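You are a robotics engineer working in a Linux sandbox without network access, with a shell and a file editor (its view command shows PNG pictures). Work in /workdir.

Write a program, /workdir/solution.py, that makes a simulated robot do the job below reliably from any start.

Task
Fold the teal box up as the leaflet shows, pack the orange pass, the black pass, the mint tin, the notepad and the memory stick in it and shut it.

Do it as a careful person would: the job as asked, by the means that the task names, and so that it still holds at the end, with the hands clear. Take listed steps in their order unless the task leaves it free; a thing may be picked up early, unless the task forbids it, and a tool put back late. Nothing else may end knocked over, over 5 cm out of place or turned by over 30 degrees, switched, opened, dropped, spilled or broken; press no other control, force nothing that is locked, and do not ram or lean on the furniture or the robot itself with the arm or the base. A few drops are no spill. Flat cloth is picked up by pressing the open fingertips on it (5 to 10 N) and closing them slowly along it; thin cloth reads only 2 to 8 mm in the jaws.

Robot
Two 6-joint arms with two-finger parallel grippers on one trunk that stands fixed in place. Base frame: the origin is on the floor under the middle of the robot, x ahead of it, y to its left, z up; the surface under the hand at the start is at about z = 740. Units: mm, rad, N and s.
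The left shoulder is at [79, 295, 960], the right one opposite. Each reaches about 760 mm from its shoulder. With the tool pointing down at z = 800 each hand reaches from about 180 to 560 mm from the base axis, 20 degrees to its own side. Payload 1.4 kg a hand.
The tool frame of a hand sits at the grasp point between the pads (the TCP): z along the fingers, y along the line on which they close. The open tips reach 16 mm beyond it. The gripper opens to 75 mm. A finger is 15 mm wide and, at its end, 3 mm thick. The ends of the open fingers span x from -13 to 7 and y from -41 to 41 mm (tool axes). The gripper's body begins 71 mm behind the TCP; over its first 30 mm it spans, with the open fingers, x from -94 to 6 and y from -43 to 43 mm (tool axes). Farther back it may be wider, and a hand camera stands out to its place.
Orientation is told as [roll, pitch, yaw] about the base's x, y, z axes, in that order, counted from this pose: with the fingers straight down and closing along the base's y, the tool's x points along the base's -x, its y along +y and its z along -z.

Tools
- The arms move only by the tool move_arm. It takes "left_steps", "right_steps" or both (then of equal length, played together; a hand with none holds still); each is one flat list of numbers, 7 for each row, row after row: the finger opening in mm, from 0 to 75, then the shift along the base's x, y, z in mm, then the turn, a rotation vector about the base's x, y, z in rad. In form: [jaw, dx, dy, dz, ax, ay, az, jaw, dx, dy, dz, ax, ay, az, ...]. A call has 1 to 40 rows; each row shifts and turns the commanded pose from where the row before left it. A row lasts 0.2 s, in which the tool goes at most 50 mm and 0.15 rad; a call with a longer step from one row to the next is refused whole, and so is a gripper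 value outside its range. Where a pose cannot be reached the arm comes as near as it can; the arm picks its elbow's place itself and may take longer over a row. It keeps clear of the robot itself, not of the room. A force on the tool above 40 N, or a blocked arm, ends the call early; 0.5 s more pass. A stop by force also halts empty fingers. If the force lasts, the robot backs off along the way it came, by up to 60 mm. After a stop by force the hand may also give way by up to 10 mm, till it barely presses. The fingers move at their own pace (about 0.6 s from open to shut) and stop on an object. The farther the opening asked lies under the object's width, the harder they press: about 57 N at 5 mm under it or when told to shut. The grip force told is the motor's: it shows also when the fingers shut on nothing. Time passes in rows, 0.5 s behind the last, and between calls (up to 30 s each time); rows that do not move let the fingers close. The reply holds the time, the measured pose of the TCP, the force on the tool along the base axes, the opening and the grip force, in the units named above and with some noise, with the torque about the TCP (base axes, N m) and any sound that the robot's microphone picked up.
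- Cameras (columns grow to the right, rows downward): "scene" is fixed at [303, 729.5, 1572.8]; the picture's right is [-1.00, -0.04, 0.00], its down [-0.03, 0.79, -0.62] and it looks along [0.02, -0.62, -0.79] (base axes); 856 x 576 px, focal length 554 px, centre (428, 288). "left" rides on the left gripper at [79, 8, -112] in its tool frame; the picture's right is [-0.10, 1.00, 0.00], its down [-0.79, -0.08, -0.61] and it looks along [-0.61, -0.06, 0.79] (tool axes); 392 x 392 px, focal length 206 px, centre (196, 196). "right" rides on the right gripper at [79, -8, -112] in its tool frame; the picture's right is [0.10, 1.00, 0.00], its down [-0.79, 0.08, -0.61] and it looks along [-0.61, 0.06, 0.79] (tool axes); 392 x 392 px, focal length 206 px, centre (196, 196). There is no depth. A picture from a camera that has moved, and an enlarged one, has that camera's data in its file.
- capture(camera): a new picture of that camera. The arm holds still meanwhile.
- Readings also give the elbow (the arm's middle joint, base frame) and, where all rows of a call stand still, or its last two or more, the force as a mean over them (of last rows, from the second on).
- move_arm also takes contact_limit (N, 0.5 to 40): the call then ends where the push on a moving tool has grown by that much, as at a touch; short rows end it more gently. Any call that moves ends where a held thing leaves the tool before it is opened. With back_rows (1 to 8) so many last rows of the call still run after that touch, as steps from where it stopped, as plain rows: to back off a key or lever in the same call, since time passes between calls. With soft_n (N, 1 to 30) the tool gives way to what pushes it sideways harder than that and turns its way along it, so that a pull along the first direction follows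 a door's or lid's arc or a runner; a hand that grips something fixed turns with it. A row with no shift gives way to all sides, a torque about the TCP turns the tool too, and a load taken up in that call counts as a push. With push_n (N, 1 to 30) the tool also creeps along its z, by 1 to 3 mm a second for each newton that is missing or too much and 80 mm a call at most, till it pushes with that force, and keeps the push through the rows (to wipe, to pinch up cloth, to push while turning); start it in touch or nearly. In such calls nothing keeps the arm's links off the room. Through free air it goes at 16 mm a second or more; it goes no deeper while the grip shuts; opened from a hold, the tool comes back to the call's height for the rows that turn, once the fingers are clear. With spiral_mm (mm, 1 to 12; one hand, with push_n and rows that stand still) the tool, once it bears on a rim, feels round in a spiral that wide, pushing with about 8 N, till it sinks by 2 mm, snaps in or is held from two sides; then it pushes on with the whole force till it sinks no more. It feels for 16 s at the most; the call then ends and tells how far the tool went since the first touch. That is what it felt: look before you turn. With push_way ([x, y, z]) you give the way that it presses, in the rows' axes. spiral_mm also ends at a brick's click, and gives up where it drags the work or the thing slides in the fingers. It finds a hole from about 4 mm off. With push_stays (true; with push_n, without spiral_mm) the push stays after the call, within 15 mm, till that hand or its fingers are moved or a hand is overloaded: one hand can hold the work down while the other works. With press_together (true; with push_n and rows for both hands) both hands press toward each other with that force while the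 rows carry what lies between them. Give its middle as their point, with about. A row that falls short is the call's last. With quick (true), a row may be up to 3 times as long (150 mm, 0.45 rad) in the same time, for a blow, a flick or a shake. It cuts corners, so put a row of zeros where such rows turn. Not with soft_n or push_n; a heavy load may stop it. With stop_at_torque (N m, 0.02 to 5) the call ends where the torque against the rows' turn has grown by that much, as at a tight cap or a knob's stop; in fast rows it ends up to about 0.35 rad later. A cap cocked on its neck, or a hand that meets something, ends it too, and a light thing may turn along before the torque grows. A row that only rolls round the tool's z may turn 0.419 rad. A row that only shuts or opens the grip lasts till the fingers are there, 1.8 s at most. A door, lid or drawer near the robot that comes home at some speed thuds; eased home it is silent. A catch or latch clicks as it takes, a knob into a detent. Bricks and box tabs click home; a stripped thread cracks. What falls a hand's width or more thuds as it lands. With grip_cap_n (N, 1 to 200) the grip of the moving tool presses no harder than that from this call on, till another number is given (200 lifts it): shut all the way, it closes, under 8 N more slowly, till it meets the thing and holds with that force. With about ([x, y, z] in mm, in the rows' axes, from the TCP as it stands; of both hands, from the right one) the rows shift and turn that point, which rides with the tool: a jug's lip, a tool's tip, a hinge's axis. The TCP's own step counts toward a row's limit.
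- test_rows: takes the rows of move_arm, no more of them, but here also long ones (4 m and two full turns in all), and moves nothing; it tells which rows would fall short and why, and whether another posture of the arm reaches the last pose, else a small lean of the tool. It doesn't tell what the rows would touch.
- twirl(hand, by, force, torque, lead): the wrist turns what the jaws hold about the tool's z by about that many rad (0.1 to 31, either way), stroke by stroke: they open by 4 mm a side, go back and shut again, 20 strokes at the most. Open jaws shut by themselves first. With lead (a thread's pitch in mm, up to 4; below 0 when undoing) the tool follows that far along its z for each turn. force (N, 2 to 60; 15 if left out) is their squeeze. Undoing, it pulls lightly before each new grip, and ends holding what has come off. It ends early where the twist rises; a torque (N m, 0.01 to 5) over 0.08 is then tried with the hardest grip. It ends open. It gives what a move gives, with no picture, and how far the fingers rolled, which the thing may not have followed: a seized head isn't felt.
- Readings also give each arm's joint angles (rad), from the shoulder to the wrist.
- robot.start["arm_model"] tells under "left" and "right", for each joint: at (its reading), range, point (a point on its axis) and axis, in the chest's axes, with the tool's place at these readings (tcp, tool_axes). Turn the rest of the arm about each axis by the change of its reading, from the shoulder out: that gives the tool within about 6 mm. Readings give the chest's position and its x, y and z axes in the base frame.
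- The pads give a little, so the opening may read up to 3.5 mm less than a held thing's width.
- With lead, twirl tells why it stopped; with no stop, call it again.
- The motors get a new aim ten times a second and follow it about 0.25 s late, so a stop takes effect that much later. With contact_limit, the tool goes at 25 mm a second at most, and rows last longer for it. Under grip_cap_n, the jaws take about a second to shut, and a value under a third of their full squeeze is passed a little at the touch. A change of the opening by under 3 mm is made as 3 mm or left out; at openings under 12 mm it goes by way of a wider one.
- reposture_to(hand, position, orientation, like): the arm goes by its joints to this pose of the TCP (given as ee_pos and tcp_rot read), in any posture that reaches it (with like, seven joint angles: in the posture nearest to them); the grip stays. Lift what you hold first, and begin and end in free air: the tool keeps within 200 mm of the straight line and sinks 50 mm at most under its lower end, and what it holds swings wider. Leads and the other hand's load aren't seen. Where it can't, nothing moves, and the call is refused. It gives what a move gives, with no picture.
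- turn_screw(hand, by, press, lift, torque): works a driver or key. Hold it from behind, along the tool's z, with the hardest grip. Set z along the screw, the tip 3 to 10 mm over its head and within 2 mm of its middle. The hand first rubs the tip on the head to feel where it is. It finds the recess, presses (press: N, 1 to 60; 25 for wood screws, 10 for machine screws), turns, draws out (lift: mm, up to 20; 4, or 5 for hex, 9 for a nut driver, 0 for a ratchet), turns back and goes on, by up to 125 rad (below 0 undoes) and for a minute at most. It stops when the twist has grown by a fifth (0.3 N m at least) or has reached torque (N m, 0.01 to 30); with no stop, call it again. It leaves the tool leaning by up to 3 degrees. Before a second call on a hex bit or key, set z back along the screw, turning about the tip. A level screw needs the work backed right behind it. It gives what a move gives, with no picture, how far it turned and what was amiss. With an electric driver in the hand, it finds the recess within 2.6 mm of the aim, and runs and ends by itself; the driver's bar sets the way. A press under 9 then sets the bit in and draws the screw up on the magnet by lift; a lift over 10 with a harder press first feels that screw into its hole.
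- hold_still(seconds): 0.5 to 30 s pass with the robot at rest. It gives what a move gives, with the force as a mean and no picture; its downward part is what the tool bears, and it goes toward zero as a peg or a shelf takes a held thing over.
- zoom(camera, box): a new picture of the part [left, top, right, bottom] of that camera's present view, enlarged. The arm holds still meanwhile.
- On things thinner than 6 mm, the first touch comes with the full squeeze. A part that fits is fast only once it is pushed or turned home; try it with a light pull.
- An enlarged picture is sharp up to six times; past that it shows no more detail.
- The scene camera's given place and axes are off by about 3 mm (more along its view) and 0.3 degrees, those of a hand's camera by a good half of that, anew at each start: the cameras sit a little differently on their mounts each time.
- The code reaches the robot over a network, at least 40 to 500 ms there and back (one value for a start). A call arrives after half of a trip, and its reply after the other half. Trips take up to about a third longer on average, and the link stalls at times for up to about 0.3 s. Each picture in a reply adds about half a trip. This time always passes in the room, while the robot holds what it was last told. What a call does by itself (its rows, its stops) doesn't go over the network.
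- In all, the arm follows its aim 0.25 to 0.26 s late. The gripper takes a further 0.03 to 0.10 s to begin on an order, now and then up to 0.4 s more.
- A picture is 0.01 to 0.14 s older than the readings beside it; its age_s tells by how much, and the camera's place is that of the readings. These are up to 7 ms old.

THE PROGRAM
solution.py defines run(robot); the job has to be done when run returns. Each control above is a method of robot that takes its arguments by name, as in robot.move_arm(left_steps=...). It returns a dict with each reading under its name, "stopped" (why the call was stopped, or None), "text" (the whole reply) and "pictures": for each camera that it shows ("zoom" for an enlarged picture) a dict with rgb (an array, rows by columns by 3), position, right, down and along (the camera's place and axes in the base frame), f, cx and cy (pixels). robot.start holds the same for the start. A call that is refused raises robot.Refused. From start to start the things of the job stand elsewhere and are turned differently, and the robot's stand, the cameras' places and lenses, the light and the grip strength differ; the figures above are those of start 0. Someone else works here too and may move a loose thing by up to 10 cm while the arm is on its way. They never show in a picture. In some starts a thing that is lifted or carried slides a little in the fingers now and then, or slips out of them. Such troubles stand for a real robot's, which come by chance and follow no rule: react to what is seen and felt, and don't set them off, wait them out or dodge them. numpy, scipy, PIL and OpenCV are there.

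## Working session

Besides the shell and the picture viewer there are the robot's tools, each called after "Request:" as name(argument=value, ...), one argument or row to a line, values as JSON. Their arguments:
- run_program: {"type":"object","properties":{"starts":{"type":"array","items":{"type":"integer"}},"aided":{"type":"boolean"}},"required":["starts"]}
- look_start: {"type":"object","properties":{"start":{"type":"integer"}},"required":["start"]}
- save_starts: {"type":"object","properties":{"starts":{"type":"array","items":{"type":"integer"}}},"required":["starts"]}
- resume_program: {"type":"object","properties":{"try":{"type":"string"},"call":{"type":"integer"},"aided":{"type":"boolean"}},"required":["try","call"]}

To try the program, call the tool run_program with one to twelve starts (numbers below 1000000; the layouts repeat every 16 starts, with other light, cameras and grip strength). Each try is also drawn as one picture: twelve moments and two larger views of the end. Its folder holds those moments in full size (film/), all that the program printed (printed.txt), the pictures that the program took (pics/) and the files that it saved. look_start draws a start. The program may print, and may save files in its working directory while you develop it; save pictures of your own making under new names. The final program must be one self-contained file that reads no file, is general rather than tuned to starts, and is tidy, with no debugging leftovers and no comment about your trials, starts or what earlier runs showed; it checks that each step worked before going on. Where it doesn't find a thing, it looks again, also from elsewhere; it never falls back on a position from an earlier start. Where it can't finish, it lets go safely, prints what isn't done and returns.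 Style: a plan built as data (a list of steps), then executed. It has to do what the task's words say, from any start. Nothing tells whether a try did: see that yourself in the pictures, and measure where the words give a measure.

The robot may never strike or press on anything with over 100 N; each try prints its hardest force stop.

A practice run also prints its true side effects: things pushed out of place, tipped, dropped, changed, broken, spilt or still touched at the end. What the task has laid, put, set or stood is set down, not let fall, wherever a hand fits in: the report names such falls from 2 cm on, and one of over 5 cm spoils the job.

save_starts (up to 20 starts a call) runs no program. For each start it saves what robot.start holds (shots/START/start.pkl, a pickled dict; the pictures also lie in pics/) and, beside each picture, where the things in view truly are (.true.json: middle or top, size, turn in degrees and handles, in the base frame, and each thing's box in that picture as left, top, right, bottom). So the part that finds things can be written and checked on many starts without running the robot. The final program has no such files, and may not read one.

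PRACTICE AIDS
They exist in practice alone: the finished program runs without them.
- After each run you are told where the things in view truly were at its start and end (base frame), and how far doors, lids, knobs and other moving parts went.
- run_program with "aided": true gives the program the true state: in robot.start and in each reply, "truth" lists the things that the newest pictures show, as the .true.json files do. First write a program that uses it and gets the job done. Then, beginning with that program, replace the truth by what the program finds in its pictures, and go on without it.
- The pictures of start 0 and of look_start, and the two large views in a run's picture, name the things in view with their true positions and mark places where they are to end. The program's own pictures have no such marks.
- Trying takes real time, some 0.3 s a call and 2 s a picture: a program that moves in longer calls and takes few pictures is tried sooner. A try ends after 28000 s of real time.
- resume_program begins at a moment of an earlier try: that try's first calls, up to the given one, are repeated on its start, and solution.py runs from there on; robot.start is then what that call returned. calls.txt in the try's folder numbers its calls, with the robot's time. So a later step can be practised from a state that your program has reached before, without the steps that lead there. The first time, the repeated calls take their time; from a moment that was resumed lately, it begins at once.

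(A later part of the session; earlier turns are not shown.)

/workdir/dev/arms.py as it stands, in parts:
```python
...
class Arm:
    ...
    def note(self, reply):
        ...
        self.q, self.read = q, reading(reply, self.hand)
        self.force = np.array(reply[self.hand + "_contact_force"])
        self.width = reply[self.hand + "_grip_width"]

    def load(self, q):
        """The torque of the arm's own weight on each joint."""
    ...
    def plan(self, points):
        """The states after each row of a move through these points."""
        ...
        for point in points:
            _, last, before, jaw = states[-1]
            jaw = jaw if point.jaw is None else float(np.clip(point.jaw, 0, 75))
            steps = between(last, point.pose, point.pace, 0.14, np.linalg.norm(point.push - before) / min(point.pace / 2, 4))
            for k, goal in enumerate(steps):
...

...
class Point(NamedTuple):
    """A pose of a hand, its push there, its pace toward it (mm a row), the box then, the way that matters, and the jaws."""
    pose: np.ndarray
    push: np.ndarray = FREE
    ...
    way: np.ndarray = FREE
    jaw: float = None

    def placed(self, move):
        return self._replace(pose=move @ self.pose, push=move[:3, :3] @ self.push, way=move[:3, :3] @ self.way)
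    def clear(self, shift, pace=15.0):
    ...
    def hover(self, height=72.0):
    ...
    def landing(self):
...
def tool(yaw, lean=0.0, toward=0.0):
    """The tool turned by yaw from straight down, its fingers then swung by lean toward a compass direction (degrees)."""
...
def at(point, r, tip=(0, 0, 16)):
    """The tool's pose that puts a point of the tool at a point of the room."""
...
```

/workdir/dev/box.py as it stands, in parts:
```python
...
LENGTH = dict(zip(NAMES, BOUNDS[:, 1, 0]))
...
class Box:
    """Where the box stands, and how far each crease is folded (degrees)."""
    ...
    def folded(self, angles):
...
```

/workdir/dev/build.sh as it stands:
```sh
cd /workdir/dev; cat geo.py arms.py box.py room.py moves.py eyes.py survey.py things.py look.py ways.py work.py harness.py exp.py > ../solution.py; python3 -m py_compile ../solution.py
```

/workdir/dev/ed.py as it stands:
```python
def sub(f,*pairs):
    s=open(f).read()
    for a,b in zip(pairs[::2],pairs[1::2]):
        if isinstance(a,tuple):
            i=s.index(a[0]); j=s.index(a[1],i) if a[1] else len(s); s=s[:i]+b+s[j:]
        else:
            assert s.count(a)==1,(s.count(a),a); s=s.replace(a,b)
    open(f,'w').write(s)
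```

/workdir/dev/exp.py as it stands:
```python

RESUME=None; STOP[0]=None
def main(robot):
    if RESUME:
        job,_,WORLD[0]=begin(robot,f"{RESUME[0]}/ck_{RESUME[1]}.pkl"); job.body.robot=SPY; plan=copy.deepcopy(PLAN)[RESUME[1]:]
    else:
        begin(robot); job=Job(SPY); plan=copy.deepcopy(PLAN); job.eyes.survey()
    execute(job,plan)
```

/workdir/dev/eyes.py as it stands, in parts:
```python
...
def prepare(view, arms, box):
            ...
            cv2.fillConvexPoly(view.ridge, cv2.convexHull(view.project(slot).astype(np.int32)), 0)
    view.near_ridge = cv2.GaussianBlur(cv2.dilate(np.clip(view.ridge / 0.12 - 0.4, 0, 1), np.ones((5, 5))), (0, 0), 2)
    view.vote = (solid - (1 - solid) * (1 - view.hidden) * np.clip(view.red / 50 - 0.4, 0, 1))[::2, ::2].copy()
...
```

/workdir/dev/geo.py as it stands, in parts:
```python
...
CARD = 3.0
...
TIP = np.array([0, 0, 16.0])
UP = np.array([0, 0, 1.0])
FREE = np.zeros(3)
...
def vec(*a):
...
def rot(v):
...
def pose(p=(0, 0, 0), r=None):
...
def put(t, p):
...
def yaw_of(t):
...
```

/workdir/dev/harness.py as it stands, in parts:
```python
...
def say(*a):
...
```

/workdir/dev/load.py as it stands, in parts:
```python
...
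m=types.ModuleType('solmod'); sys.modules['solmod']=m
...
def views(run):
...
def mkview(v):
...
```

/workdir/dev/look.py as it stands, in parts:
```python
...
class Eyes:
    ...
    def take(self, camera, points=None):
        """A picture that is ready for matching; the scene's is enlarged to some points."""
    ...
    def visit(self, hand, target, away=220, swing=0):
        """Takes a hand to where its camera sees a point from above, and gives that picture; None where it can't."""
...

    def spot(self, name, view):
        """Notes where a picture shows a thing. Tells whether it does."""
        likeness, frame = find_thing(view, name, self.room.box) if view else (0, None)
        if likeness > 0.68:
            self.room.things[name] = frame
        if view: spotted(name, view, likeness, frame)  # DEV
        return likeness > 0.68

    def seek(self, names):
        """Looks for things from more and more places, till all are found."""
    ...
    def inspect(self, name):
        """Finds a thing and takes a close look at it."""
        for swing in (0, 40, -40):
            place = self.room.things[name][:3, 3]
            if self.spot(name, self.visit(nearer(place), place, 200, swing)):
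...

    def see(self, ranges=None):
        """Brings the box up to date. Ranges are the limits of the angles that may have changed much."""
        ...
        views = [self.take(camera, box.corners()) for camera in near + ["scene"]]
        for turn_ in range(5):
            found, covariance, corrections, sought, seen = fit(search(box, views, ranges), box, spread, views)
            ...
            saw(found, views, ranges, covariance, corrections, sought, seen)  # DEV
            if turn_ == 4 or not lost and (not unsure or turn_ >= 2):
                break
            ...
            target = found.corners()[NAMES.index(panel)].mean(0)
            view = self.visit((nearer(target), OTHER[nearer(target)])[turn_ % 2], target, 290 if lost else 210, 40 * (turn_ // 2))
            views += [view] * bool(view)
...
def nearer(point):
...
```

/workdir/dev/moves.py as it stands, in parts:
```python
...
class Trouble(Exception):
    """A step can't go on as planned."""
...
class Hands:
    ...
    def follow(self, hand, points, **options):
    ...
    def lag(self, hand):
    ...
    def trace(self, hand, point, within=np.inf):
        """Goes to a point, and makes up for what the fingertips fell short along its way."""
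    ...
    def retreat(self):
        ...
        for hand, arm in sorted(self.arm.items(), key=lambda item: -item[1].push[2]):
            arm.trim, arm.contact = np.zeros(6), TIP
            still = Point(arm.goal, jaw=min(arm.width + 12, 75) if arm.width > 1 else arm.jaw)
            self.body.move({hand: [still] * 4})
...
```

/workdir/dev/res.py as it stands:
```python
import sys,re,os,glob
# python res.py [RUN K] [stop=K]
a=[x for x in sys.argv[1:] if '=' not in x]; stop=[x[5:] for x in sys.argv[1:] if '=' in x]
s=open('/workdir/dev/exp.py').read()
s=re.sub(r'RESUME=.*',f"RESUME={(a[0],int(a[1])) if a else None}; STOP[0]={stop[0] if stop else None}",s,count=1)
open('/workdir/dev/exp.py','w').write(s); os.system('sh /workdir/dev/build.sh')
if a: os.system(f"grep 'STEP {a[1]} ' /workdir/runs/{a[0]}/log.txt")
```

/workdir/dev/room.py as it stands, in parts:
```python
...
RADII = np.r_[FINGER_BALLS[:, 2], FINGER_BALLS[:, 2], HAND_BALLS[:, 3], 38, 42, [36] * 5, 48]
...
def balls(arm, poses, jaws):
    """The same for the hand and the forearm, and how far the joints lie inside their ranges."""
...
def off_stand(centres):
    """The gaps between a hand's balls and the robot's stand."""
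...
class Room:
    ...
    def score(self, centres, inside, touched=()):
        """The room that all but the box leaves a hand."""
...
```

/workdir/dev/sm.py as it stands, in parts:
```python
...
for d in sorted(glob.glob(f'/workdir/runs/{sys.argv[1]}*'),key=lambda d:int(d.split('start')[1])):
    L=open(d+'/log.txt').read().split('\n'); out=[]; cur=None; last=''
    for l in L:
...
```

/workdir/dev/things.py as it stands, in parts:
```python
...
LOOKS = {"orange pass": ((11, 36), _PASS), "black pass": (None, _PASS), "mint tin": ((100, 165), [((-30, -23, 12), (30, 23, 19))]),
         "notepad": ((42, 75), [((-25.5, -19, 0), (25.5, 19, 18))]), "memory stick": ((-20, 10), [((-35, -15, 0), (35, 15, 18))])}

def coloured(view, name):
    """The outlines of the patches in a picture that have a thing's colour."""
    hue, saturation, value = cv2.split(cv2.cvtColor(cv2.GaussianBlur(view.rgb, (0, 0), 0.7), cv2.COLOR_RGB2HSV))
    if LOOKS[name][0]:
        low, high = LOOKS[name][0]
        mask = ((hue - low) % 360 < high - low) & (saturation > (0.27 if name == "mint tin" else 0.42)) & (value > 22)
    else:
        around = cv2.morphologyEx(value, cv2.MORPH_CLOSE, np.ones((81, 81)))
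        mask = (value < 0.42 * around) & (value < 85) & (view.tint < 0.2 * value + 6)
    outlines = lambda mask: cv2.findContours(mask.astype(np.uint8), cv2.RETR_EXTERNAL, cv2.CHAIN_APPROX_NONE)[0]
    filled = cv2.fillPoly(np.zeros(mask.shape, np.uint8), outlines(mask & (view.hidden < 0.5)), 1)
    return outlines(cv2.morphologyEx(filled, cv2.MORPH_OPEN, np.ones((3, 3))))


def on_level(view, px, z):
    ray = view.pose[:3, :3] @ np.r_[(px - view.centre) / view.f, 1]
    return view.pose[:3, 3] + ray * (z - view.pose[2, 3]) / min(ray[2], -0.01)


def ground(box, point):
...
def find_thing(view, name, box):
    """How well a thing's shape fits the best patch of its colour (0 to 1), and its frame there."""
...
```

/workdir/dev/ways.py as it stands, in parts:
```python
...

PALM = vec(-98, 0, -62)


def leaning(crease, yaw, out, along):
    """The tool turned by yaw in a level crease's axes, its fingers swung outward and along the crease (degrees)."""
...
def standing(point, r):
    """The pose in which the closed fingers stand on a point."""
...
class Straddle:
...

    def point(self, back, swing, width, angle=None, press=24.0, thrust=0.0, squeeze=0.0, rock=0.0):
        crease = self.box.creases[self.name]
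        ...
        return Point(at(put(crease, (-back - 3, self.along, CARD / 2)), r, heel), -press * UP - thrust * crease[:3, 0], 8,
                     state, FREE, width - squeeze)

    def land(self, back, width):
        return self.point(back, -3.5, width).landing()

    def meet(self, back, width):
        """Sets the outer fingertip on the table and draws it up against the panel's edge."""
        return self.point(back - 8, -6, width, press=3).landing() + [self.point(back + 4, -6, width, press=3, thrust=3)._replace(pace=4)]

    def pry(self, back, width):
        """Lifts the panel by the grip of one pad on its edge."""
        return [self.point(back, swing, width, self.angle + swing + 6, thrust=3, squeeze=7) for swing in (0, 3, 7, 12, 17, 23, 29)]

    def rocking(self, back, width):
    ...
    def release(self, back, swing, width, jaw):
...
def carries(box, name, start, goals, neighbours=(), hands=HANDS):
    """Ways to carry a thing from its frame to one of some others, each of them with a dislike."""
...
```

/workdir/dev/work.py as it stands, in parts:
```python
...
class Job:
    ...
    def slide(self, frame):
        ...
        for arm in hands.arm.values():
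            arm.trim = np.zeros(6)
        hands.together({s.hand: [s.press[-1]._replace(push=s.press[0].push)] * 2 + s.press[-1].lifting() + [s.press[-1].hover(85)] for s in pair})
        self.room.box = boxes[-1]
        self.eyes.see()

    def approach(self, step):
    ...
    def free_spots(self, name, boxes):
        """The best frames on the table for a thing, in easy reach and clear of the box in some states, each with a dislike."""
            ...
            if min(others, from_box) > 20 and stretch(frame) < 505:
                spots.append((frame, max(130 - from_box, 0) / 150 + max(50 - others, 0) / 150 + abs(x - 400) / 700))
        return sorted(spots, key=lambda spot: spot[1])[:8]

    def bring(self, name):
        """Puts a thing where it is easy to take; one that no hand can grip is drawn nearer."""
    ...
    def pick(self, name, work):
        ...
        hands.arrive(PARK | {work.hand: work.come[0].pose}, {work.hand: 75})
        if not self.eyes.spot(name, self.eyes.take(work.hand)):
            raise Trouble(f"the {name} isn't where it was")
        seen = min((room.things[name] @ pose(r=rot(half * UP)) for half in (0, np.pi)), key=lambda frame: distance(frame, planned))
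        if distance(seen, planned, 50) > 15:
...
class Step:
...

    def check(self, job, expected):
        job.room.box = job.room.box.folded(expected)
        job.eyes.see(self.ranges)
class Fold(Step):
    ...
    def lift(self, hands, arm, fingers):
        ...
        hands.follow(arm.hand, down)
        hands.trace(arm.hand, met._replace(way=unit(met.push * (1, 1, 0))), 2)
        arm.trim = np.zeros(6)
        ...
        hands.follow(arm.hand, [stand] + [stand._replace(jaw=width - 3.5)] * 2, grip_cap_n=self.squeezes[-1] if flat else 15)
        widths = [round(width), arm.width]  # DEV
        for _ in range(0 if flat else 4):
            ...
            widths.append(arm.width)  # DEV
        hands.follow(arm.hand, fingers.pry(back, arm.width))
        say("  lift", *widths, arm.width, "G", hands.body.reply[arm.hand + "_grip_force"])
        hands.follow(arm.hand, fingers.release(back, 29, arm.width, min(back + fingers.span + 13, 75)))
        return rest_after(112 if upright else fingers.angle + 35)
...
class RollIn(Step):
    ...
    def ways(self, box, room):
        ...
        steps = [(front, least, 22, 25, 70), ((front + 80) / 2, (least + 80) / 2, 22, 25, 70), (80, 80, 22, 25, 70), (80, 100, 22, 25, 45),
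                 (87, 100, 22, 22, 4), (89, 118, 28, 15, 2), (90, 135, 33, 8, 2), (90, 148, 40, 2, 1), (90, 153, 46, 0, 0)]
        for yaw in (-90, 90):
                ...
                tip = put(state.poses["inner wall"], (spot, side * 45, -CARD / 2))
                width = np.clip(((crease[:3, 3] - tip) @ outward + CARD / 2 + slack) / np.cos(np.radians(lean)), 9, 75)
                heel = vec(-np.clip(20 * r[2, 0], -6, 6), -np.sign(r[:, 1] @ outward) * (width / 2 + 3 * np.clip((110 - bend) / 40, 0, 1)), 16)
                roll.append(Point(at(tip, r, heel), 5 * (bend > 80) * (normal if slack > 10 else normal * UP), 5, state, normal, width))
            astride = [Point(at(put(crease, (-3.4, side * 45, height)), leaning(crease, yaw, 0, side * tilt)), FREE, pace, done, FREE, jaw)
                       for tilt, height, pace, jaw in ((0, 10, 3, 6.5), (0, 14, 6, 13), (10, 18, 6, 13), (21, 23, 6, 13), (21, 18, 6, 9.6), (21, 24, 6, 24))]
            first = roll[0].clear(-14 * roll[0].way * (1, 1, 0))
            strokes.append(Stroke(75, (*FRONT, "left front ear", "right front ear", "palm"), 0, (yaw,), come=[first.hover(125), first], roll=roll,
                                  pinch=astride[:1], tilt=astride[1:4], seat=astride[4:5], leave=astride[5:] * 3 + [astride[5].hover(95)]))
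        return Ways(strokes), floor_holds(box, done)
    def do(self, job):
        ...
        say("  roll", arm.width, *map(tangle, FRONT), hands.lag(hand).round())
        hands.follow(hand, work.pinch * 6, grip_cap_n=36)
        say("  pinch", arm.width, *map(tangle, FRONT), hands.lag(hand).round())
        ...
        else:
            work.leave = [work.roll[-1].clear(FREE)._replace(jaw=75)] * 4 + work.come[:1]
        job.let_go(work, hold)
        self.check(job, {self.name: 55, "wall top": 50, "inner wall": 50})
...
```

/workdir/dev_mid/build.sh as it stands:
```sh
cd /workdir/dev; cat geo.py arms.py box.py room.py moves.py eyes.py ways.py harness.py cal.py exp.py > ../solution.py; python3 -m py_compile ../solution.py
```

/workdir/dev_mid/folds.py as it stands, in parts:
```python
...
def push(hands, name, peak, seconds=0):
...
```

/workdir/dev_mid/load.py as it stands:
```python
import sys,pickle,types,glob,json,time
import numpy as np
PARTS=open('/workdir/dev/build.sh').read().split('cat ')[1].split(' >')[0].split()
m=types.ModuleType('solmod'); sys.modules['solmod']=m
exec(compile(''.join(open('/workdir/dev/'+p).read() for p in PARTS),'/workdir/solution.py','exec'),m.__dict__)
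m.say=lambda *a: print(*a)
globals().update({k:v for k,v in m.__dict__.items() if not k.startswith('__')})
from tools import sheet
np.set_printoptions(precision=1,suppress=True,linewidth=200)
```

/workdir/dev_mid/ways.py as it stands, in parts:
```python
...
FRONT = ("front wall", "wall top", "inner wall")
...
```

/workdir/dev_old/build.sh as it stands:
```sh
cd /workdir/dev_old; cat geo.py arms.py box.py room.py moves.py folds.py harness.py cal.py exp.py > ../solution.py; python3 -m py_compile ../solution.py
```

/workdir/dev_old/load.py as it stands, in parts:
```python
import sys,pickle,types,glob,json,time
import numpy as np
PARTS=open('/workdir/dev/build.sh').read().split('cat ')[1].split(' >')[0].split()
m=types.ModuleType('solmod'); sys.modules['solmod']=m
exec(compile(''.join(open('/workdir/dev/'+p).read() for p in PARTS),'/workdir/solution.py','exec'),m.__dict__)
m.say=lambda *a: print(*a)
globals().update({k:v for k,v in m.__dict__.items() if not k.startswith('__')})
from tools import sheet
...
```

View /tmp/a.png

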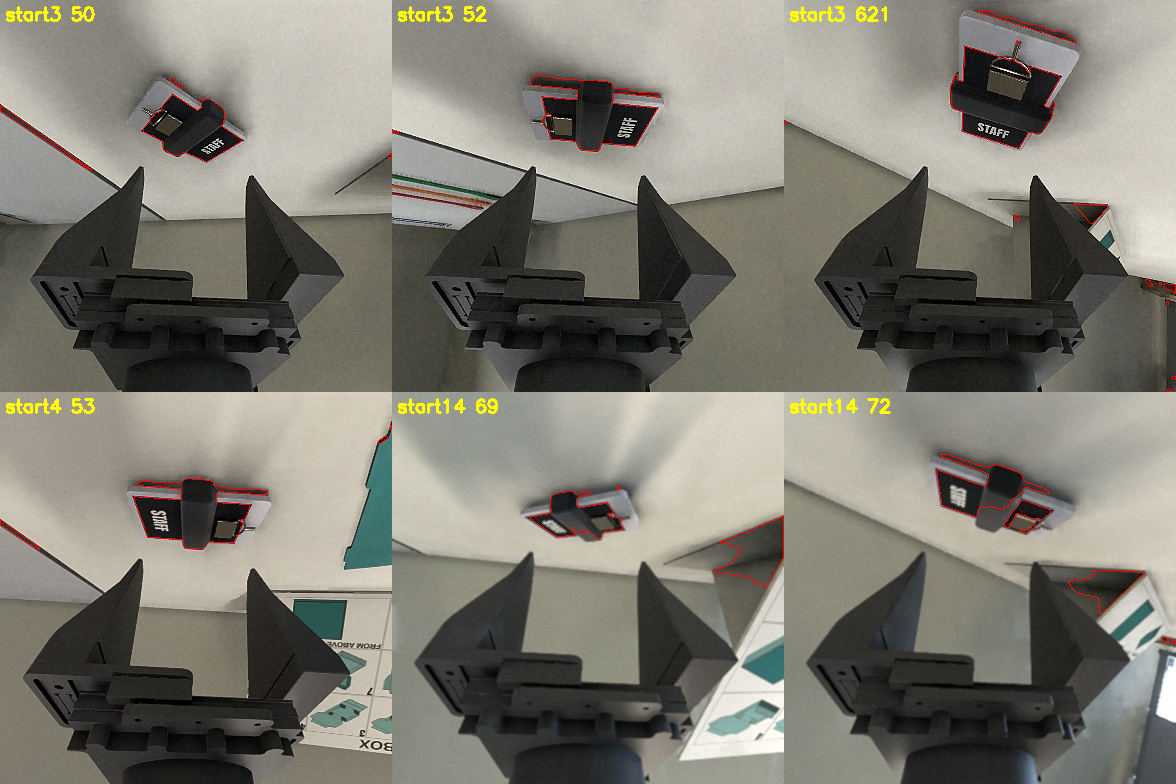

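```bash
cd /workdir/dev; export OMP_NUM_THREADS=1; cat > /tmp/v.py <<'E'
import sys; sys.path.insert(0,'/workdir/dev')
from load import *
n,(job,plan,W)=pickle.load(open('/workdir/runs/077_start3/ck_22.pkl','rb'))
room,hands=job.room,job.hands
xy=lambda f: np.r_[f[:2,3],np.degrees(yaw_of(f))].round()
print({k:xy(f) for k,f in room.things.items()},room.edge,room.span)
name='mint tin'
for label,goals in (('pack',plan[0].goals(room.box.frame)),('self',[(room.things[name],0)])):
    ways=carries(room.box,name,room.things[name],goals)
    arm=hands.arm['left']; poses=ways.poses
    c,ins=balls(arm,poses,ways.jaws)
    print(label,len(poses))
    x,y,z=np.moveaxis(c,-1,0)
    sh=((np.sqrt((x - 60) ** 2 + (np.abs(y) - 300) ** 2 + np.maximum(np.abs(z - 950) - 50, 0) ** 2) - 55)-RADII).min(-1)/45
    sc=room.score(c,ins,ways.touched)
    for k in np.argsort(-sc.min(1))[:8]:
        print(np.degrees(np.arccos(-poses[k,1,2,2])).round(),ways.jaws[k,0],'ins',ins[k].round(2)*10,'stand',off_stand(c[k]).min(-1),'sh',sh[k],'score',sc[k])
print([ (xy(f),round(d,2)) for f,d in job.free_spots(name,[room.box.folded({'back wall':0,'lid':0})])])
E
python /tmp/v.py; python calls.py 077_start3 620 624 | cut -c1-200; python calls.py 077_start3 668 675 | cut -c1-250
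```

```text
{'leaflet': array([641., -94., -12.]), 'orange pass': array([336., -67., 174.]), 'black pass': array([444., -81., 174.]), 'mint tin': array([ 272.,  259., -113.]), 'notepad': array([374., 347., -21.]), 'memory stick': array([ 467.,  407., -151.])} 214.88201969779993 (np.float64(-561.353220804777), np.float64(406.5102672144035))
pack 8
24.0 68 ins [ 2.4  1.6 -2.6 -2.6] stand [-31.4 -32.1 138.6 136.1] sh [0.3 0.7 3.6 3.7] score [-1.3 -1.3 -0.9 -0.9]
24.0 68 ins [ 2.4  1.6  9.7 11. ] stand [-31.4 -32.1 145.6 135.4] sh [0.3 0.7 3.2 3.4] score [-1.3 -1.3  3.2  3.4]
24.0 68 ins [-6.6 -6.6  0.3  1.4] stand [-24.9 -24.9 125.9 116.4] sh [-0.7 -0.4  3.9  4. ] score [-2.2 -2.2  0.1  0.3]
12.0 68 ins [-7.5 -7.5  3.3  5.1] stand [-13.3 -13.3 128.3 127.5] sh [0.4 0.5 3.7 3.8] score [-2.5 -2.5  1.1  1.3]
0.0 68 ins [-8.2 -8.2  5.6  7.7] stand [  0.4   0.4 133.4 129.7] sh [1.3 1.4 3.5 3.6] score [-2.7 -2.7  1.9  2.2]
12.0 68 ins [-8.7 -8.7  7.7  9.9] stand [ 15.8  15.8 139.7 132.4] sh [1.6 1.9 3.3 3.5] score [-2.9 -2.9  2.6  3.3]
24.0 68 ins [-9.1 -9.1  9.7 11. ] stand [ 35.2  34.  145.6 135.4] sh [2.  2.2 3.2 3.4] score [-3.  -3.   3.2  3.4]
24.0 68 ins [-9.1 -9.1 -2.6 -2.6] stand [ 35.2  34.  138.6 136.1] sh [2.  2.2 3.6 3.7] score [-3.  -3.  -0.9 -0.9]
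self 35
38.0 54 ins [2.5 2.4 2.5 2.4] stand [16.8 16.8 16.8 16.8] sh [1.4 1.4 1.4 1.4] score [0.7 0.7 0.7 0.7]
24.0 54 ins [5.1 4.8 5.1 4.8] stand [6.1 6.1 6.1 6.1] sh [2.  2.3 2.  2.3] score [0.2 0.2 0.2 0.2]
48.0 54 ins [0.3 0.3 0.3 0.3] stand [24.5 24.5 24.5 24.5] sh [2.  2.1 2.  2.1] score [0.1 0.1 0.1 0.1]
36.0 54 ins [5.9 5.9 5.9 5.9] stand [3.1 3.1 3.1 3.1] sh [2.1 2.4 2.1 2.4] score [0.1 0.  0.1 0. ]
49.0 54 ins [7.4 7.9 7.4 7.9] stand [3.1 3.1 3.1 3.1] sh [2.4 2.5 2.4 2.5] score [ 0.1 -0.1  0.1 -0.1]
48.0 54 ins [7.  7.1 7.  7.1] stand [2. 2. 2. 2.] sh [2.2 2.3 2.2 2.3] score [ 0.1 -0.1  0.1 -0.1]
49.0 54 ins [7.2 7.6 7.2 7.6] stand [67. 67. 67. 67.] sh [2.7 2.7 2.7 2.7] score [ 0.8 -0.1  0.8 -0.1]
49.0 54 ins [6.1 6.1 6.1 6.1] stand [-2.8 -3.  -2.8 -3. ] sh [2.  2.2 2.  2.2] score [-0.1 -0.1 -0.1 -0.1]
[(array([270., 407., -75.]), np.float64(0.3)), (array([295., 407., -78.]), np.float64(0.42)), (array([270., 372., -83.]), np.float64(0.55)), (array([270., 337., -92.]), np.float64(0.7)), (array([545., 337., -98.]), np.float64(0.74)), (array([295., 372., -85.]), np.float64(0.74)), (array([ 270.,  302., -102.]), np.float64(0.77)), (array([520., 337., -98.]), np.float64(0.8))]
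620 t1192.7 Rx9 d[ 27.9   0.4 -13. ] ->[ 606.7 -493.4  804.2] F[-2.9  2.   0.4] w75.1 q[-23  59  61  33  64 -57]
622 t1195.8 Rx11 d[ -0.2   3.3 -45.1] ->[ 604.9 -492.5  762.3] F[-1.7  0.4  2.6] w75.1 q[-23  62  64  26  65 -56]
623 t1202.3 Rx7 d[-0.1 -1.1  0.1] ->[ 607.6 -492.6  760.2] F[ 0.8 -1.   0.6] w0.2 q[-23  63  63  25  65 -56]
624 t1204.0 Lx4 d[0. 0. 0.] ->[259.8 479.9 992.8] F[-0.1 -1.4 -1.1] w39.4 q[-36   3  98  74  90 -37]
668 t1278.2 Rx11 d[  2.1  -2.7 -46.9] ->[270.6 245.2 757.7] F[ 0.7 -0.9 -0.1] w70.7 q[71 56 84 -7 99 10]
669 t1281.9 Rx7 d[0. 0. 0.] ->[270.9 245.3 757.1] F[-0.1  0.4 -0.6] w47.0 q[71 57 84 -6 99 10]
670 t1284.9 Rx10 d[ 4.3 72.2 47.3] ->[276.  283.  793.4] F[-0.9 -2.9 -0.8] w22.3 q[70 59 68  6 91  3] stopped in row 7 (right hand): the held thing left the tool; the commanded pose is now the measured one
671 t1285.7
672 t1286.6
673 t1288.2 Lx5 d[-0.3  0.8  2. ] ->[259.8 479.8 987.7] F[-1.3 -0.5 -1. ] w75.1 q[-36   3  99  74  90 -38] Rx5 d[-3.2 34.3 10. ] ->[272.5 318.3 805. ] F[-1.3 -4.5  0.8] w0.0 q[69 67 50 15 82 -5]
674 t1289.5 Rx3 d[ -4.5  -0.2 -22.4] ->[269.5 317.8 785.9] F[0.1 1.1 1.1] w0.0 q[70 69 51 13 82 -6]
675 t1291.5 Rx7 d[  2.6  -8.9 -38.7] ->[271.4 314.4 757.1] F[-1.6 -2.8  4. ] w0.0 q[69 72 51 11 82 -6]
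```

```bash
cd /workdir/dev; export OMP_NUM_THREADS=1; cat > /tmp/v.py <<'E'
import sys; sys.path.insert(0,'/workdir/dev')
from load import *
n,(job,plan,W)=pickle.load(open('/workdir/runs/077_start3/ck_22.pkl','rb'))
room,hands=job.room,job.hands
room.things={}
arm=hands.arm['left']
print('    ',*[f'{y:4d}' for y in range(140,620,40)])
for x in range(240,620,25):
    row=[]
    for y in range(140,620,40):
        P=np.array([[[standing(vec(x,y,745+dz),rot(np.radians(yaw+f)*UP)@tool(0,l)) for dz in (0,50)] for f in (0,180) for l in (-24,-12,0,12,24)] for yaw in range(0,180,15)])
        c,ins=balls(arm,P,60)
        row.append(min(room.score(c,ins,['x']).min(2).max(1).min(),1))
    print(x,' ',*[f'{r:4.1f}' for r in row])
import json
for s in range(16):
    T={}
    for f in glob.glob(f'/workdir/shots/{s}/pics/*.true.json'):
        d=json.load(open(f)); d=d if isinstance(d,list) else d.get('things',d)
        for t in d: T[t['name']]=t
    print(s,*[f"{k[:3]}({T[k]['centre'][0]:.0f},{T[k]['centre'][1]:.0f})" for k in LOOKS if k in T])
E
python /tmp/v.py
```

```text
      140  180  220  260  300  340  380  420  460  500  540  580
240    0.5  0.5  0.5  0.5  0.5  0.5  0.5  0.5  0.5  0.5  0.4  0.2
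265    1.0  1.0  1.0  1.0  1.0  1.0  1.0  1.0  1.0  1.0  1.0  1.0
290    1.0  1.0  1.0  1.0  1.0  1.0  1.0  1.0  1.0  1.0  1.0  1.0
315    1.0  1.0  1.0  1.0  1.0  1.0  1.0  1.0  1.0  1.0  1.0  1.0
340    1.0  1.0  1.0  1.0  1.0  1.0  1.0  1.0  1.0  1.0  1.0  1.0
365    1.0  1.0  1.0  1.0  1.0  1.0  1.0  1.0  1.0  1.0  1.0  1.0
390    1.0  1.0  1.0  1.0  1.0  1.0  1.0  1.0  1.0  1.0  1.0  1.0
415    1.0  1.0  1.0  1.0  1.0  1.0  1.0  1.0  1.0  1.0  1.0  1.0
440    1.0  1.0  1.0  1.0  1.0  1.0  1.0  1.0  1.0  1.0  1.0  1.0
465    1.0  1.0  1.0  1.0  1.0  1.0  1.0  1.0  1.0  1.0  1.0  1.0
490    1.0  1.0  1.0  1.0  1.0  1.0  1.0  1.0  1.0  1.0  1.0  0.8
515    1.0  1.0  1.0  1.0  1.0  1.0  1.0  1.0  1.0  1.0  0.7 -0.3
540    1.0  1.0  1.0  1.0  1.0  1.0  1.0  1.0  1.0  0.7 -0.4 -1.8
565    0.1  0.5  1.0  1.0  1.0  1.0  1.0  0.6  0.1 -0.4 -1.9 -2.4
590   -1.7 -1.2 -0.0  0.1  0.1  0.1 -0.0 -1.0 -1.7 -2.0 -2.4 -3.0
615   -2.4 -2.1 -1.8 -1.7 -1.8 -1.7 -1.8 -2.1 -2.4 -2.6 -3.0 -3.6
0 ora(271,-389) bla(449,-418) min(298,353) not(403,476) mem(384,349)
1 ora(357,-342) bla(553,-266) min(296,429) not(418,425) mem(639,374)
2 ora(321,-409) bla(567,-400) min(531,318) not(352,313) mem(613,414)
3 ora(288,-488) bla(593,-508) min(272,257) not(374,344) mem(613,230)
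4 ora(418,-334) bla(631,-383) min(536,287) not(651,494) mem(446,491)
5 ora(246,-398) bla(498,-349) min(267,475) not(470,320) mem(345,509)
6 ora(446,-266) bla(682,-235) min(541,587) not(449,536) mem(704,374)
7 ora(337,-441) bla(495,-419) min(306,386) not(485,536) mem(650,455)
8 ora(384,-517) bla(596,-453) min(267,304) not(480,345) mem(617,251)
9 ora(350,-358) bla(497,-427) min(320,384) not(396,506) mem(506,429)
10 ora(414,-241) bla(616,-221) min(332,510) not(540,431) mem(427,521)
11 ora(248,-390) bla(375,-315) min(506,480) not(488,349) mem(324,481)
12 ora(271,-417) bla(406,-477) min(298,270) not(304,451) mem(446,350)
13 ora(371,-456) bla(572,-341) min(492,338) not(458,226) mem(537,448)
14 ora(347,-234) bla(705,-250) min(535,450) not(545,578) mem(340,483)
15 ora(318,-452) bla(483,-365) min(320,340) not(356,465) mem(400,377)
```

```bash
cd /workdir/dev; export OMP_NUM_THREADS=1; cat > /tmp/e.py <<'E'
from ed import sub
sub('arms.py',
'''        self.force = np.array(reply[self.hand + "_contact_force"])
        self.width = reply[self.hand + "_grip_width"]
''','''        self.width, self.squeeze = reply[self.hand + "_grip_width"], reply[self.hand + "_grip_force"]
''',
'''            _, last, before, jaw = states[-1]
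''','''            _, last, before, jaw = states[-1]
            self.contact = point.contact if point.push.any() else self.contact
''',
'''    """A pose of a hand, its push there, its pace toward it (mm a row), the box then, the way that matters, and the jaws."""
''','''    """A pose of a hand, its push there, its pace toward it (mm a row), the box then, the way that matters, the jaws,
    and the point of the tool that pushes."""
''',
'''    jaw: float = None
''','''    jaw: float = None
    contact: np.ndarray = TIP
''')
sub('moves.py','''            arm.trim, arm.contact = np.zeros(6), TIP
''','''            arm.trim = np.zeros(6)
''')
sub('ways.py',
'angle=None, press=24.0,','angle=None, press=21.0,',
'''                     state, FREE, width - squeeze)''','''                     state, -crease[:3, 0], width - squeeze, heel)''',
'''        return self.point(back, -3.5, width).landing()''','''        return self.point(back, -1, width).landing()''',
('    def meet(self','    def pry('),'''    def meet(self, back, width):
        """Sets the outer fingertip on the table and draws it up against the panel's edge."""
        near, far = (self.point(back + more, -6, width, press=3, thrust=thrust) for more, thrust in ((-9, 0), (NUDGE, 2)))
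        raised = pose(UP * ((width + 6) * np.sin(np.radians(6)) - CARD))
        near, far = (point.placed(raised)._replace(contact=point.contact * (1, -1, 1), pace=4) for point in (near, far))
        return near.landing() + [far]

''',
'''self.angle + swing + 6, thrust=3, squeeze=7) for swing in (0, 3, 7, 12, 17, 23, 29)]''','''self.angle + swing + 6, press, thrust=3, squeeze=9) for swing in (0, 3, 7, 12, 17, 22, 27)]''',
'def pry(self, back, width):','def pry(self, back, width, press=24):',
'''PALM = vec(-98, 0, -62)
''','''PALM = vec(-98, 0, -62)
NUDGE = 3.0
''')
sub('work.py',
('        hands.trace(arm.hand, met._replace(way','        widths = [round(width)'),'''        shift = (NUDGE - hands.trace(arm.hand, met, 2)) * met.way
        arm.trim, fingers.box = np.zeros(6), Box(pose(shift) @ fingers.box.frame, fingers.box.angles)
        self.squeezes = self.squeezes[1:] + self.squeezes[:1]
        for less in (0, 3.2, 6.4):
            stand = fingers.point(back, -3.5 if flat else -1, width - less, press=24 if flat else 21, thrust=3)
            hands.follow(arm.hand, [stand] + [stand._replace(jaw=stand.jaw - 3.2)] * 2, grip_cap_n=self.squeezes[-1] if flat else 15)
            say("  stand", np.linalg.norm(shift).round(1), round(width), arm.width, arm.squeeze, hands.lag(arm.hand).round(), hands.body.reply[arm.hand + "_contact_force"])
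            if arm.squeeze > 4 or not flat:
                break
''',
'hands.follow(arm.hand, fingers.pry(back, arm.width))','hands.follow(arm.hand, fingers.pry(back, arm.width, 24 if flat else 19))',
'fingers.release(back, 29,','fingers.release(back, 27,',
'''(90, 135, 33, 8, 2), (90, 148, 40, 2, 1), (90, 153, 46, 0, 0)]''','''(90, 135, 33, 8, 2), (90, 148, 40, -2, 1), (90, 153, 46, -11, 0)]''',
'''                width = np.clip(((crease[:3, 3] - tip) @ outward + CARD / 2 + slack) / np.cos(np.radians(lean)), 9, 75)
''','''                across = r[:, 1] * np.sign(r[:, 1] @ outward)
                to_rim = put(crease, (CARD / 2 + slack, 0, LENGTH[self.name])) - tip
                width = np.clip(to_rim @ across if lean < 0 else to_rim @ outward / (across @ outward), 9, 75)
''',
('            astride = [Point(at(put(crease, (-3.4','            first = roll[0].clear('),'''            # the fingertips' place and height, their swing outward and along the wall, the pace, the jaws
            astride = [Point(at(put(crease, (out, side * 45, height)), leaning(crease, yaw, swing, side * tilt)), FREE, pace, done, FREE, jaw, PALM)
                       for out, height, swing, tilt, pace, jaw in ((0, 12, 11, 0, 3, 6.5), (-3.4, 10, 0, 0, 1, 6.5), (-3.4, 14, 0, 0, 6, 13),
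                       (-3.4, 18, 0, 10, 6, 13), (-3.4, 23, 0, 21, 6, 13), (-3.4, 18, 0, 21, 6, None), (-3.4, 24, 0, 21, 6, 24))]
''',
'''pinch=astride[:1], tilt=astride[1:4], seat=astride[4:5], leave=astride[5:] * 3 + [astride[5].hover(95)]))''',
'''pinch=astride[:2], tilt=astride[2:5], seat=astride[5:6], leave=astride[6:] * 3 + [astride[6].hover(95)]))''',
('        hands.follow(hand, work.pinch * 6, grip_cap_n=36)','        else:\n            work.leave = [work.roll'),'''        hands.follow(hand, work.pinch[:1] * 4, grip_cap_n=36)
        say("  swung", arm.width, *map(tangle, FRONT), hands.lag(hand).round())
        hands.follow(hand, work.pinch[1:] * 3)
        say("  pinch", arm.width, *map(tangle, FRONT), hands.lag(hand).round())
        if arm.width < 14:
            hands.follow(hand, [work.pinch[1]._replace(jaw=13)] * 3)
            hands.follow(hand, work.tilt)
            self.seat(hands, arm, work.seat[0])
''',
'''    def check(self, job, expected):
        if "click" in job.body.heard:''','''    def seat(self, hands, arm, point):
        """Presses the wall's top till the tabs click, while the jaws keep them over their slots."""
        jaw = 9.6
        for force in (18, 24, 28, 30, 32, 32):
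            if abs(arm.width - 9.4) > 0.35:
                hands.follow(arm.hand, [point.clear(5 * UP, 6)] + [point.clear(5 * UP)._replace(jaw=jaw)] * 5 + [point])
            hands.follow(arm.hand, [point._replace(push=-force * UP)] * 2)
            say("  seat", force, jaw, arm.width, arm.squeeze, *map(tangle, FRONT), hands.body.heard)
            jaw = np.clip(arm.jaw + 9.4 - arm.width, 7.5, 10.5)
            if hands.body.heard.count("click") > 1:
                break
        hands.follow(arm.hand, [point])

    def check(self, job, expected):
        if "click" in job.body.heard:''',
'''            eyes.see()
            goal, lay =''','''            eyes.see(visits=0)
            goal, lay =''',
'''        if not self.eyes.spot(name, self.eyes.take(work.hand)):
            raise Trouble(f"the {name} isn't where it was")
''','''        self.eyes.spot(name, self.eyes.take(work.hand), 0.8)
''',
'''                spots.append((frame, max(130 - from_box, 0) / 150 + max(50 - others, 0) / 150 + abs(x - 400) / 700))
        return sorted(spots, key=lambda spot: spot[1])[:8]
''','''                spots.append((frame, max(130 - from_box, 0) / 150 + max(50 - others, 0) / 150 + abs(x - 400) / 700))
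        return [(frame @ pose(r=rot(turn * UP)), dislike + abs(turn) / 5)
                for (frame, dislike), turn in grid(sorted(spots, key=lambda spot: spot[1])[:6], (0, -0.6, 0.6))]
''')
sub('look.py',
'''    def spot(self, name, view):''','''    def spot(self, name, view, least=0.68):''',
'if likeness > 0.68:','if likeness > least:','return likeness > 0.68','return likeness > least',
'def see(self, ranges=None):','def see(self, ranges=None, visits=4):',
'for turn_ in range(5):','for visit in range(visits + 1):',
'if turn_ == 4 or not lost and (not unsure or turn_ >= 2):','if visit == visits or not lost and (not unsure or visit >= 2):',
'[turn_ % 2], target, 290 if lost else 210, 40 * (turn_ // 2))','[visit % 2], target, 290 if lost else 210, 40 * (visit // 2))')
E
PYTHONPATH=. python /tmp/e.py; grep -n "\.force\|\.contact" *.py | grep -v "^exp_\|calls"; cat > /tmp/v.py <<'E'
import sys; sys.path.insert(0,'/workdir/dev')
from load import *
import load
src=open('/workdir/dev/things.py').read()
src=src[src.index('def coloured'):src.index('def on_level')]
variants={'3':src,'5':src.replace('np.ones((3, 3))','np.ones((5, 5))'),'7':src.replace('np.ones((3, 3))','cv2.getStructuringElement(cv2.MORPH_ELLIPSE,(7,7))'),
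 '5b':src.replace('np.ones((3, 3))','np.ones((5, 5))').replace('0.42 * around','0.5 * around').replace('value < 85','value < 105')}
res={k:[] for k in variants}
for run in sorted(glob.glob('/workdir/runs/07[367]_*')):
    ns={int(l[1:l.index(']')]) for l in open(run+'/log.txt') if 'spot bla' in l or "black pass isn't where" in l}
    for v in views(run.split('/')[-1]):
        T={t['name']:t for t in v['truth'] or []}.get('black pass')
        if v['camera']=='scene' or not T or v['n'] not in ns: continue
        w=mkview(v); box=Box(v['frame'],v['angles']); line=f"{run[-10:]} {v['n']}"
        show=False
        for k,s in variants.items():
            exec(s,load.m.__dict__)
            sc,f=load.m.find_thing(w,'black pass',box)
            e=np.hypot(*(f[:2,3]-T['centre'][:2])) if f is not None else 999
            ey=abs((np.degrees(yaw_of(f))-T['yaw']+90)%180-90) if f is not None else 99
            res[k].append((sc,e,ey)); line+=f" | {sc:.2f} {e:.0f} {ey:.0f}"; show|= sc<0.8 or e>18 or ey>10
        if show: print(line)
for k,r in res.items():
    r=np.array(r); ok=(r[:,1]<20)&(r[:,2]<12); print(k,len(r),ok.sum(),r[ok,0].mean().round(3),r[ok,2].mean().round(1))
E
python /tmp/v.py
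```

```text
arms.py:27:        self.push, self.contact, self.aim = FREE, TIP, None
arms.py:47:        return dot(np.cross(axes, (t[..., :3, :3] @ self.contact + t[..., :3, 3])[..., None, :] - p), push[..., None, :]) / 1000
arms.py:91:            self.contact = point.contact if point.push.any() else self.contact
ways.py:89:        near, far = (point.placed(raised)._replace(contact=point.contact * (1, -1, 1), pace=4) for point in (near, far))
076_start6 68 | 0.74 2 0 | 0.73 2 0 | 0.73 2 1 | 0.83 3 1
77_start14 67 | 0.79 15 6 | 0.79 10 1 | 0.78 12 64 | 0.81 12 3
77_start14 69 | 0.78 13 4 | 0.78 13 2 | 0.78 11 5 | 0.79 13 4
77_start14 72 | 0.51 196 14 | 0.52 190 14 | 0.52 195 12 | 0.71 8 74
77_start14 80 | 0.78 13 4 | 0.79 12 8 | 0.80 13 3 | 0.69 14 46
77_start14 81 | 0.79 13 4 | 0.79 11 8 | 0.79 13 3 | 0.79 13 6
77_start14 84 | 0.52 194 10 | 0.52 195 3 | 0.52 195 18 | 0.72 8 77
77_start14 92 | 0.78 13 4 | 0.78 13 6 | 0.79 12 6 | 0.69 14 46
77_start14 93 | 0.78 13 4 | 0.78 12 6 | 0.79 12 6 | 0.71 13 47
77_start14 96 | 0.50 195 10 | 0.49 199 7 | 0.50 195 10 | 0.57 179 36
77_start14 126 | 0.82 12 1 | 0.80 10 1 | 0.80 12 65 | 0.84 13 1
77_start14 142 | 0.70 12 4 | 0.68 13 46 | 0.69 13 5 | 0.71 13 51
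77_start14 144 | 0.78 12 6 | 0.79 11 4 | 0.80 11 4 | 0.81 11 3
77_start14 160 | 0.70 12 10 | 0.69 12 10 | 0.69 13 9 | 0.72 14 5
77_start14 162 | 0.67 5 16 | 0.00 999 99 | 0.73 14 6 | 0.82 13 6
77_start14 176 | 0.70 13 3 | 0.69 13 3 | 0.70 14 1 | 0.73 13 3
77_start14 178 | 0.80 12 2 | 0.81 12 2 | 0.82 11 0 | 0.80 10 3
77_start14 181 | 0.52 200 4 | 0.53 199 11 | 0.54 193 12 | 0.72 7 76
77_start14 189 | 0.79 13 3 | 0.80 12 8 | 0.81 12 4 | 0.70 13 46
077_start2 803 | 0.74 6 5 | 0.73 6 5 | 0.73 7 6 | 0.74 7 4
077_start2 831 | 0.59 52 76 | 0.60 51 83 | 0.60 51 76 | 0.59 51 76
077_start3 52 | 0.72 12 65 | 0.78 7 6 | 0.80 6 6 | 0.72 11 22
077_start3 65 | 0.72 12 63 | 0.73 13 55 | 0.79 6 6 | 0.72 12 77
077_start3 78 | 0.72 11 56 | 0.79 7 6 | 0.80 6 6 | 0.72 11 76
077_start3 91 | 0.72 12 64 | 0.76 8 6 | 0.77 8 6 | 0.73 13 55
077_start3 631 | 0.77 8 6 | 0.78 9 7 | 0.79 8 6 | 0.77 14 69
077_start3 636 | 0.74 8 7 | 0.79 6 7 | 0.79 6 6 | 0.76 7 7
077_start3 650 | 0.76 5 2 | 0.76 5 8 | 0.77 5 2 | 0.73 4 8
077_start4 53 | 0.76 11 61 | 0.78 10 60 | 0.91 12 1 | 0.75 14 13
077_start4 61 | 0.86 12 1 | 0.88 12 2 | 0.92 12 1 | 0.77 14 12
077_start4 66 | 0.76 10 58 | 0.77 14 12 | 0.92 11 0 | 0.75 14 14
077_start4 74 | 0.89 12 0 | 0.92 12 0 | 0.92 12 0 | 0.79 13 11
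077_start4 79 | 0.75 10 60 | 0.75 10 59 | 0.90 10 1 | 0.75 13 14
077_start4 92 | 0.86 11 1 | 0.77 11 58 | 0.91 11 0 | 0.75 14 15
077_start6 68 | 0.78 2 2 | 0.78 3 2 | 0.78 3 1 | 0.85 3 2
077_start9 50 | 0.81 15 1 | 0.79 16 4 | 0.78 15 4 | 0.83 15 1
3 80 67 0.849 1.7
5 80 68 0.856 2.1
7 80 73 0.858 1.9
5b 80 61 0.873 2.1
```

```bash
cd /workdir/dev; export OMP_NUM_THREADS=1; cat > /tmp/e.py <<'E'
from ed import sub
sub('things.py',
('    if LOOKS[name][0]:\n','def on_level'),'''    if LOOKS[name][0]:
        low, high = LOOKS[name][0]
        masks = [((hue - low) % 360 < high - low) & (saturation > (0.27 if name == "mint tin" else 0.42)) & (value > 22)]
    else:
        around = np.minimum(cv2.morphologyEx(value, cv2.MORPH_CLOSE, np.ones((81, 81))), 205)
        masks = [(value < share * around) & (view.tint < 0.2 * value + 6) for share in (0.3, 0.42, 0.56)]
    outlines = lambda mask: cv2.findContours(mask.astype(np.uint8), cv2.RETR_EXTERNAL, cv2.CHAIN_APPROX_NONE)[0]
    for mask in masks:
        for outline in outlines(mask & (view.hidden < 0.5)):
            size = np.sqrt(cv2.contourArea(outline))
            if size > 5:
                brush = cv2.getStructuringElement(cv2.MORPH_ELLIPSE, (7, 7)) if size > 40 else np.ones((3, 3))
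                yield from outlines(cv2.morphologyEx(cv2.fillPoly(np.zeros(mask.shape, np.uint8), [outline], 1), cv2.MORPH_OPEN, brush))


''')
E
PYTHONPATH=. python /tmp/e.py; cat > /tmp/v.py <<'E'
import sys; sys.path.insert(0,'/workdir/dev')
from load import *
import load
res=[]; t=time.process_time()
for run in sorted(glob.glob('/workdir/runs/07[367]_*')):
    ns={int(l[1:l.index(']')]) for l in open(run+'/log.txt') if 'spot bla' in l or "black pass isn't where" in l}
    for v in views(run.split('/')[-1]):
        T={t['name']:t for t in v['truth'] or []}.get('black pass')
        if not T or v['n'] not in ns: continue
        w=mkview(v); box=Box(v['frame'],v['angles']); line=f"{run[-10:]} {v['n']} {v['camera']}"
        sc,f=find_thing(w,'black pass',box)
        e=np.hypot(*(f[:2,3]-T['centre'][:2])) if f is not None else 999
        ey=abs((np.degrees(yaw_of(f))-T['yaw']+90)%180-90) if f is not None else 99
        res.append((sc,e,ey)); line+=f" | {sc:.2f} {e:.0f} {ey:.0f}"
        if sc<0.8 or e>18 or ey>10: print(line)
r=np.array(res); ok=(r[:,1]<20)&(r[:,2]<12); print(len(r),ok.sum(),r[ok,0].mean().round(3),r[ok,2].mean().round(1),time.process_time()-t)
E
python /tmp/v.py
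```

```text
77_start14 69 right | 0.78 11 5
77_start14 72 right | 0.72 9 74
77_start14 80 right | 0.80 13 3
77_start14 81 right | 0.79 13 3
77_start14 84 right | 0.73 9 76
77_start14 92 right | 0.79 12 6
77_start14 93 right | 0.79 12 6
77_start14 96 right | 0.72 8 76
77_start14 142 right | 0.73 15 74
77_start14 144 right | 0.80 11 4
77_start14 160 right | 0.76 15 71
77_start14 162 right | 0.75 9 88
77_start14 176 right | 0.74 15 73
77_start14 181 right | 0.73 8 76
077_start2 803 left | 0.76 6 4
077_start2 831 left | 0.60 51 76
077_start3 52 right | 0.80 6 6
077_start3 65 right | 0.79 6 6
077_start3 91 right | 0.77 8 6
077_start3 631 right | 0.79 8 6
077_start3 636 right | 0.79 6 6
077_start3 650 right | 0.80 5 5
93 84 0.884 1.7 14.840968504
```

```bash
cd /workdir/dev; export OMP_NUM_THREADS=1; cat > /tmp/e.py <<'E'
from ed import sub
sub('look.py',
'''        """Notes where a picture shows a thing. Tells whether it does."""''','''        """Notes where a picture shows a thing. Gives the likeness, or 0 where that is too little."""''',
'return likeness > least','return likeness * (likeness > least)',
('        for swing in (0, 40, -40):\n','    def see('),'''        likeness = 0
        for swing in (0, 40, -40):
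            place = self.room.things[name][:3, 3]
            likeness = self.spot(name, self.visit(nearer(place), place, 200, swing), likeness or 0.68) or likeness
            if likeness > 0.78:
                return
            if not likeness:
                self.seek([name])

''')
E
PYTHONPATH=. python /tmp/e.py; python res.py 077_start4 15 stop=17
```

```text
[518] STEP 15 RollIn front wall t 950 cpu 58
```

Request:
resume_program(
  try="077_start4",
  call=518,
  aided=true,
)

```text
start 4: the program ran to its end; ended at 1113 s after 86 calls; force stops 0; side effects: none; picture: runs/078_start4/film.png
truly, at the start (base frame, mm): teal box middle [522.0, -85.0, 741.0], turned 32.0 degrees; orange pass middle [418.0, -334.0, 748.0], turned 51.0 degrees; teal box inside top [521.0, -84.0, 743.0], turned 32.0 degrees; black pass middle [631.0, -383.0, 748.0], turned 0.0 degrees; mint tin middle [536.0, 287.0, 749.0], turned -44.0 degrees; notepad middle [651.0, 494.0, 749.0], turned -43.0 degrees; memory stick middle [446.0, 491.0, 749.0], turned 15.0 degrees; teal box left back ear middle [347.0, -55.0, 741.0], turned to 0.0 degrees (shut 90.0, open 0.0); teal box left side middle [408.0, -155.0, 741.0], turned to 0.0 degrees (shut 90.0, open 0.0); teal box left lid wing middle [294.0, 51.0, 741.0], turned to 0.0 degrees (shut 90.0, open 0.0); teal box left front ear middle [470.0, -255.0, 741.0], turned to -0.0 degrees (shut 90.0, open 0.0); teal box back wall middle [460.0, 16.0, 741.0], turned to -0.0 degrees (shut 90.0, open 0.0); teal box lid middle [401.0, 112.0, 741.0], turned to -0.0 degrees (shut 90.0, open 0.0); teal box front wall middle [584.0, -186.0, 741.0], turned to -0.0 degrees (shut 90.0, open 0.0); teal box wall top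 middle [599.0, -211.0, 741.0], turned to -0.0 degrees (shut 90.0, open 0.0); teal box inner wall middle [615.0, -236.0, 741.0], turned to -0.0 degrees (shut 90.0, open 0.0)
truly, at the end (base frame, mm): teal box middle [392.0, -67.0, 742.0], turned 7.0 degrees; orange pass middle [396.0, -443.0, 748.0], turned 33.0 degrees; teal box inside top [392.0, -65.0, 743.0], turned 7.0 degrees; black pass middle [526.0, -439.0, 748.0], turned -12.0 degrees; mint tin middle [393.0, 413.0, 749.0], turned -22.0 degrees; notepad middle [396.0, 554.0, 749.0], turned -23.0 degrees; memory stick middle [446.0, 491.0, 749.0], turned 15.0 degrees; teal box right lid wing middle [465.0, 178.0, 762.0], turned to 93.0 degrees (shut 90.0, open 0.0); teal box lid middle [366.0, 163.0, 741.0], turned to 0.0 degrees (shut 90.0, open 0.0); teal box right back ear middle [460.0, 23.0, 768.0], turned to 102.1 degrees (shut 90.0, open 0.0); teal box lid flap middle [353.0, 270.0, 742.0], turned to 0.1 degrees (shut 90.0, open 0.0); teal box back wall middle [379.0, 50.0, 742.0], turned to -0.0 degrees (shut 90.0, open 0.0); teal box right side middle [498.0, -55.0, 768.0], turned to 90.5 degrees (shut 90.0, open 0.0); teal box left back ear middle [305.0, 10.0, 768.0], turned to 92.7 degrees (shut 90.0, open 0.0); teal box left lid wing middle [243.0, 152.0, 742.0], turned to 0.1 degrees (shut 90.0, open 0.0); teal box left side middle [286.0, -79.0, 768.0], turned to 90.1 degrees (shut 90.0, open 0.0)
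truly, parts that move: teal box left back ear turns from 90 (shut) to 0 (open) degrees: 0 at the start, -78.3 to 156.1 on the way, 92.7 at the end; teal box left side turns from 90 (shut) to 0 (open) degrees: 0 at the start, 0 to 160.9 on the way, 90.1 at the end; teal box left lid wing turns from 90 (shut) to 0 (open) degrees: 0 at the start, 0 to 0.1 on the way, 0.1 at the end; teal box left front ear turns from 90 (shut) to 0 (open) degrees: -0 at the start, -78.3 to 139.1 on the way, 89.6 at the end; teal box back wall turns from 90 (shut) to 0 (open) degrees: -0 at the start, -0.1 to 1.5 on the way, -0 at the end; teal box lid turns from 90 (shut) to 0 (open) degrees: -0 at the start, -0.1 to -0 on the way, 0 at the end; teal box front wall turns from 90 (shut) to 0 (open) degrees: -0 at the start, -0.1 to 90.6 on the way, 89.5 at the end; teal box wall top turns from 90 (shut) to 0 (open) degrees: -0 at the start, -0 to 98.2 on the way, 88.6 at the end
```

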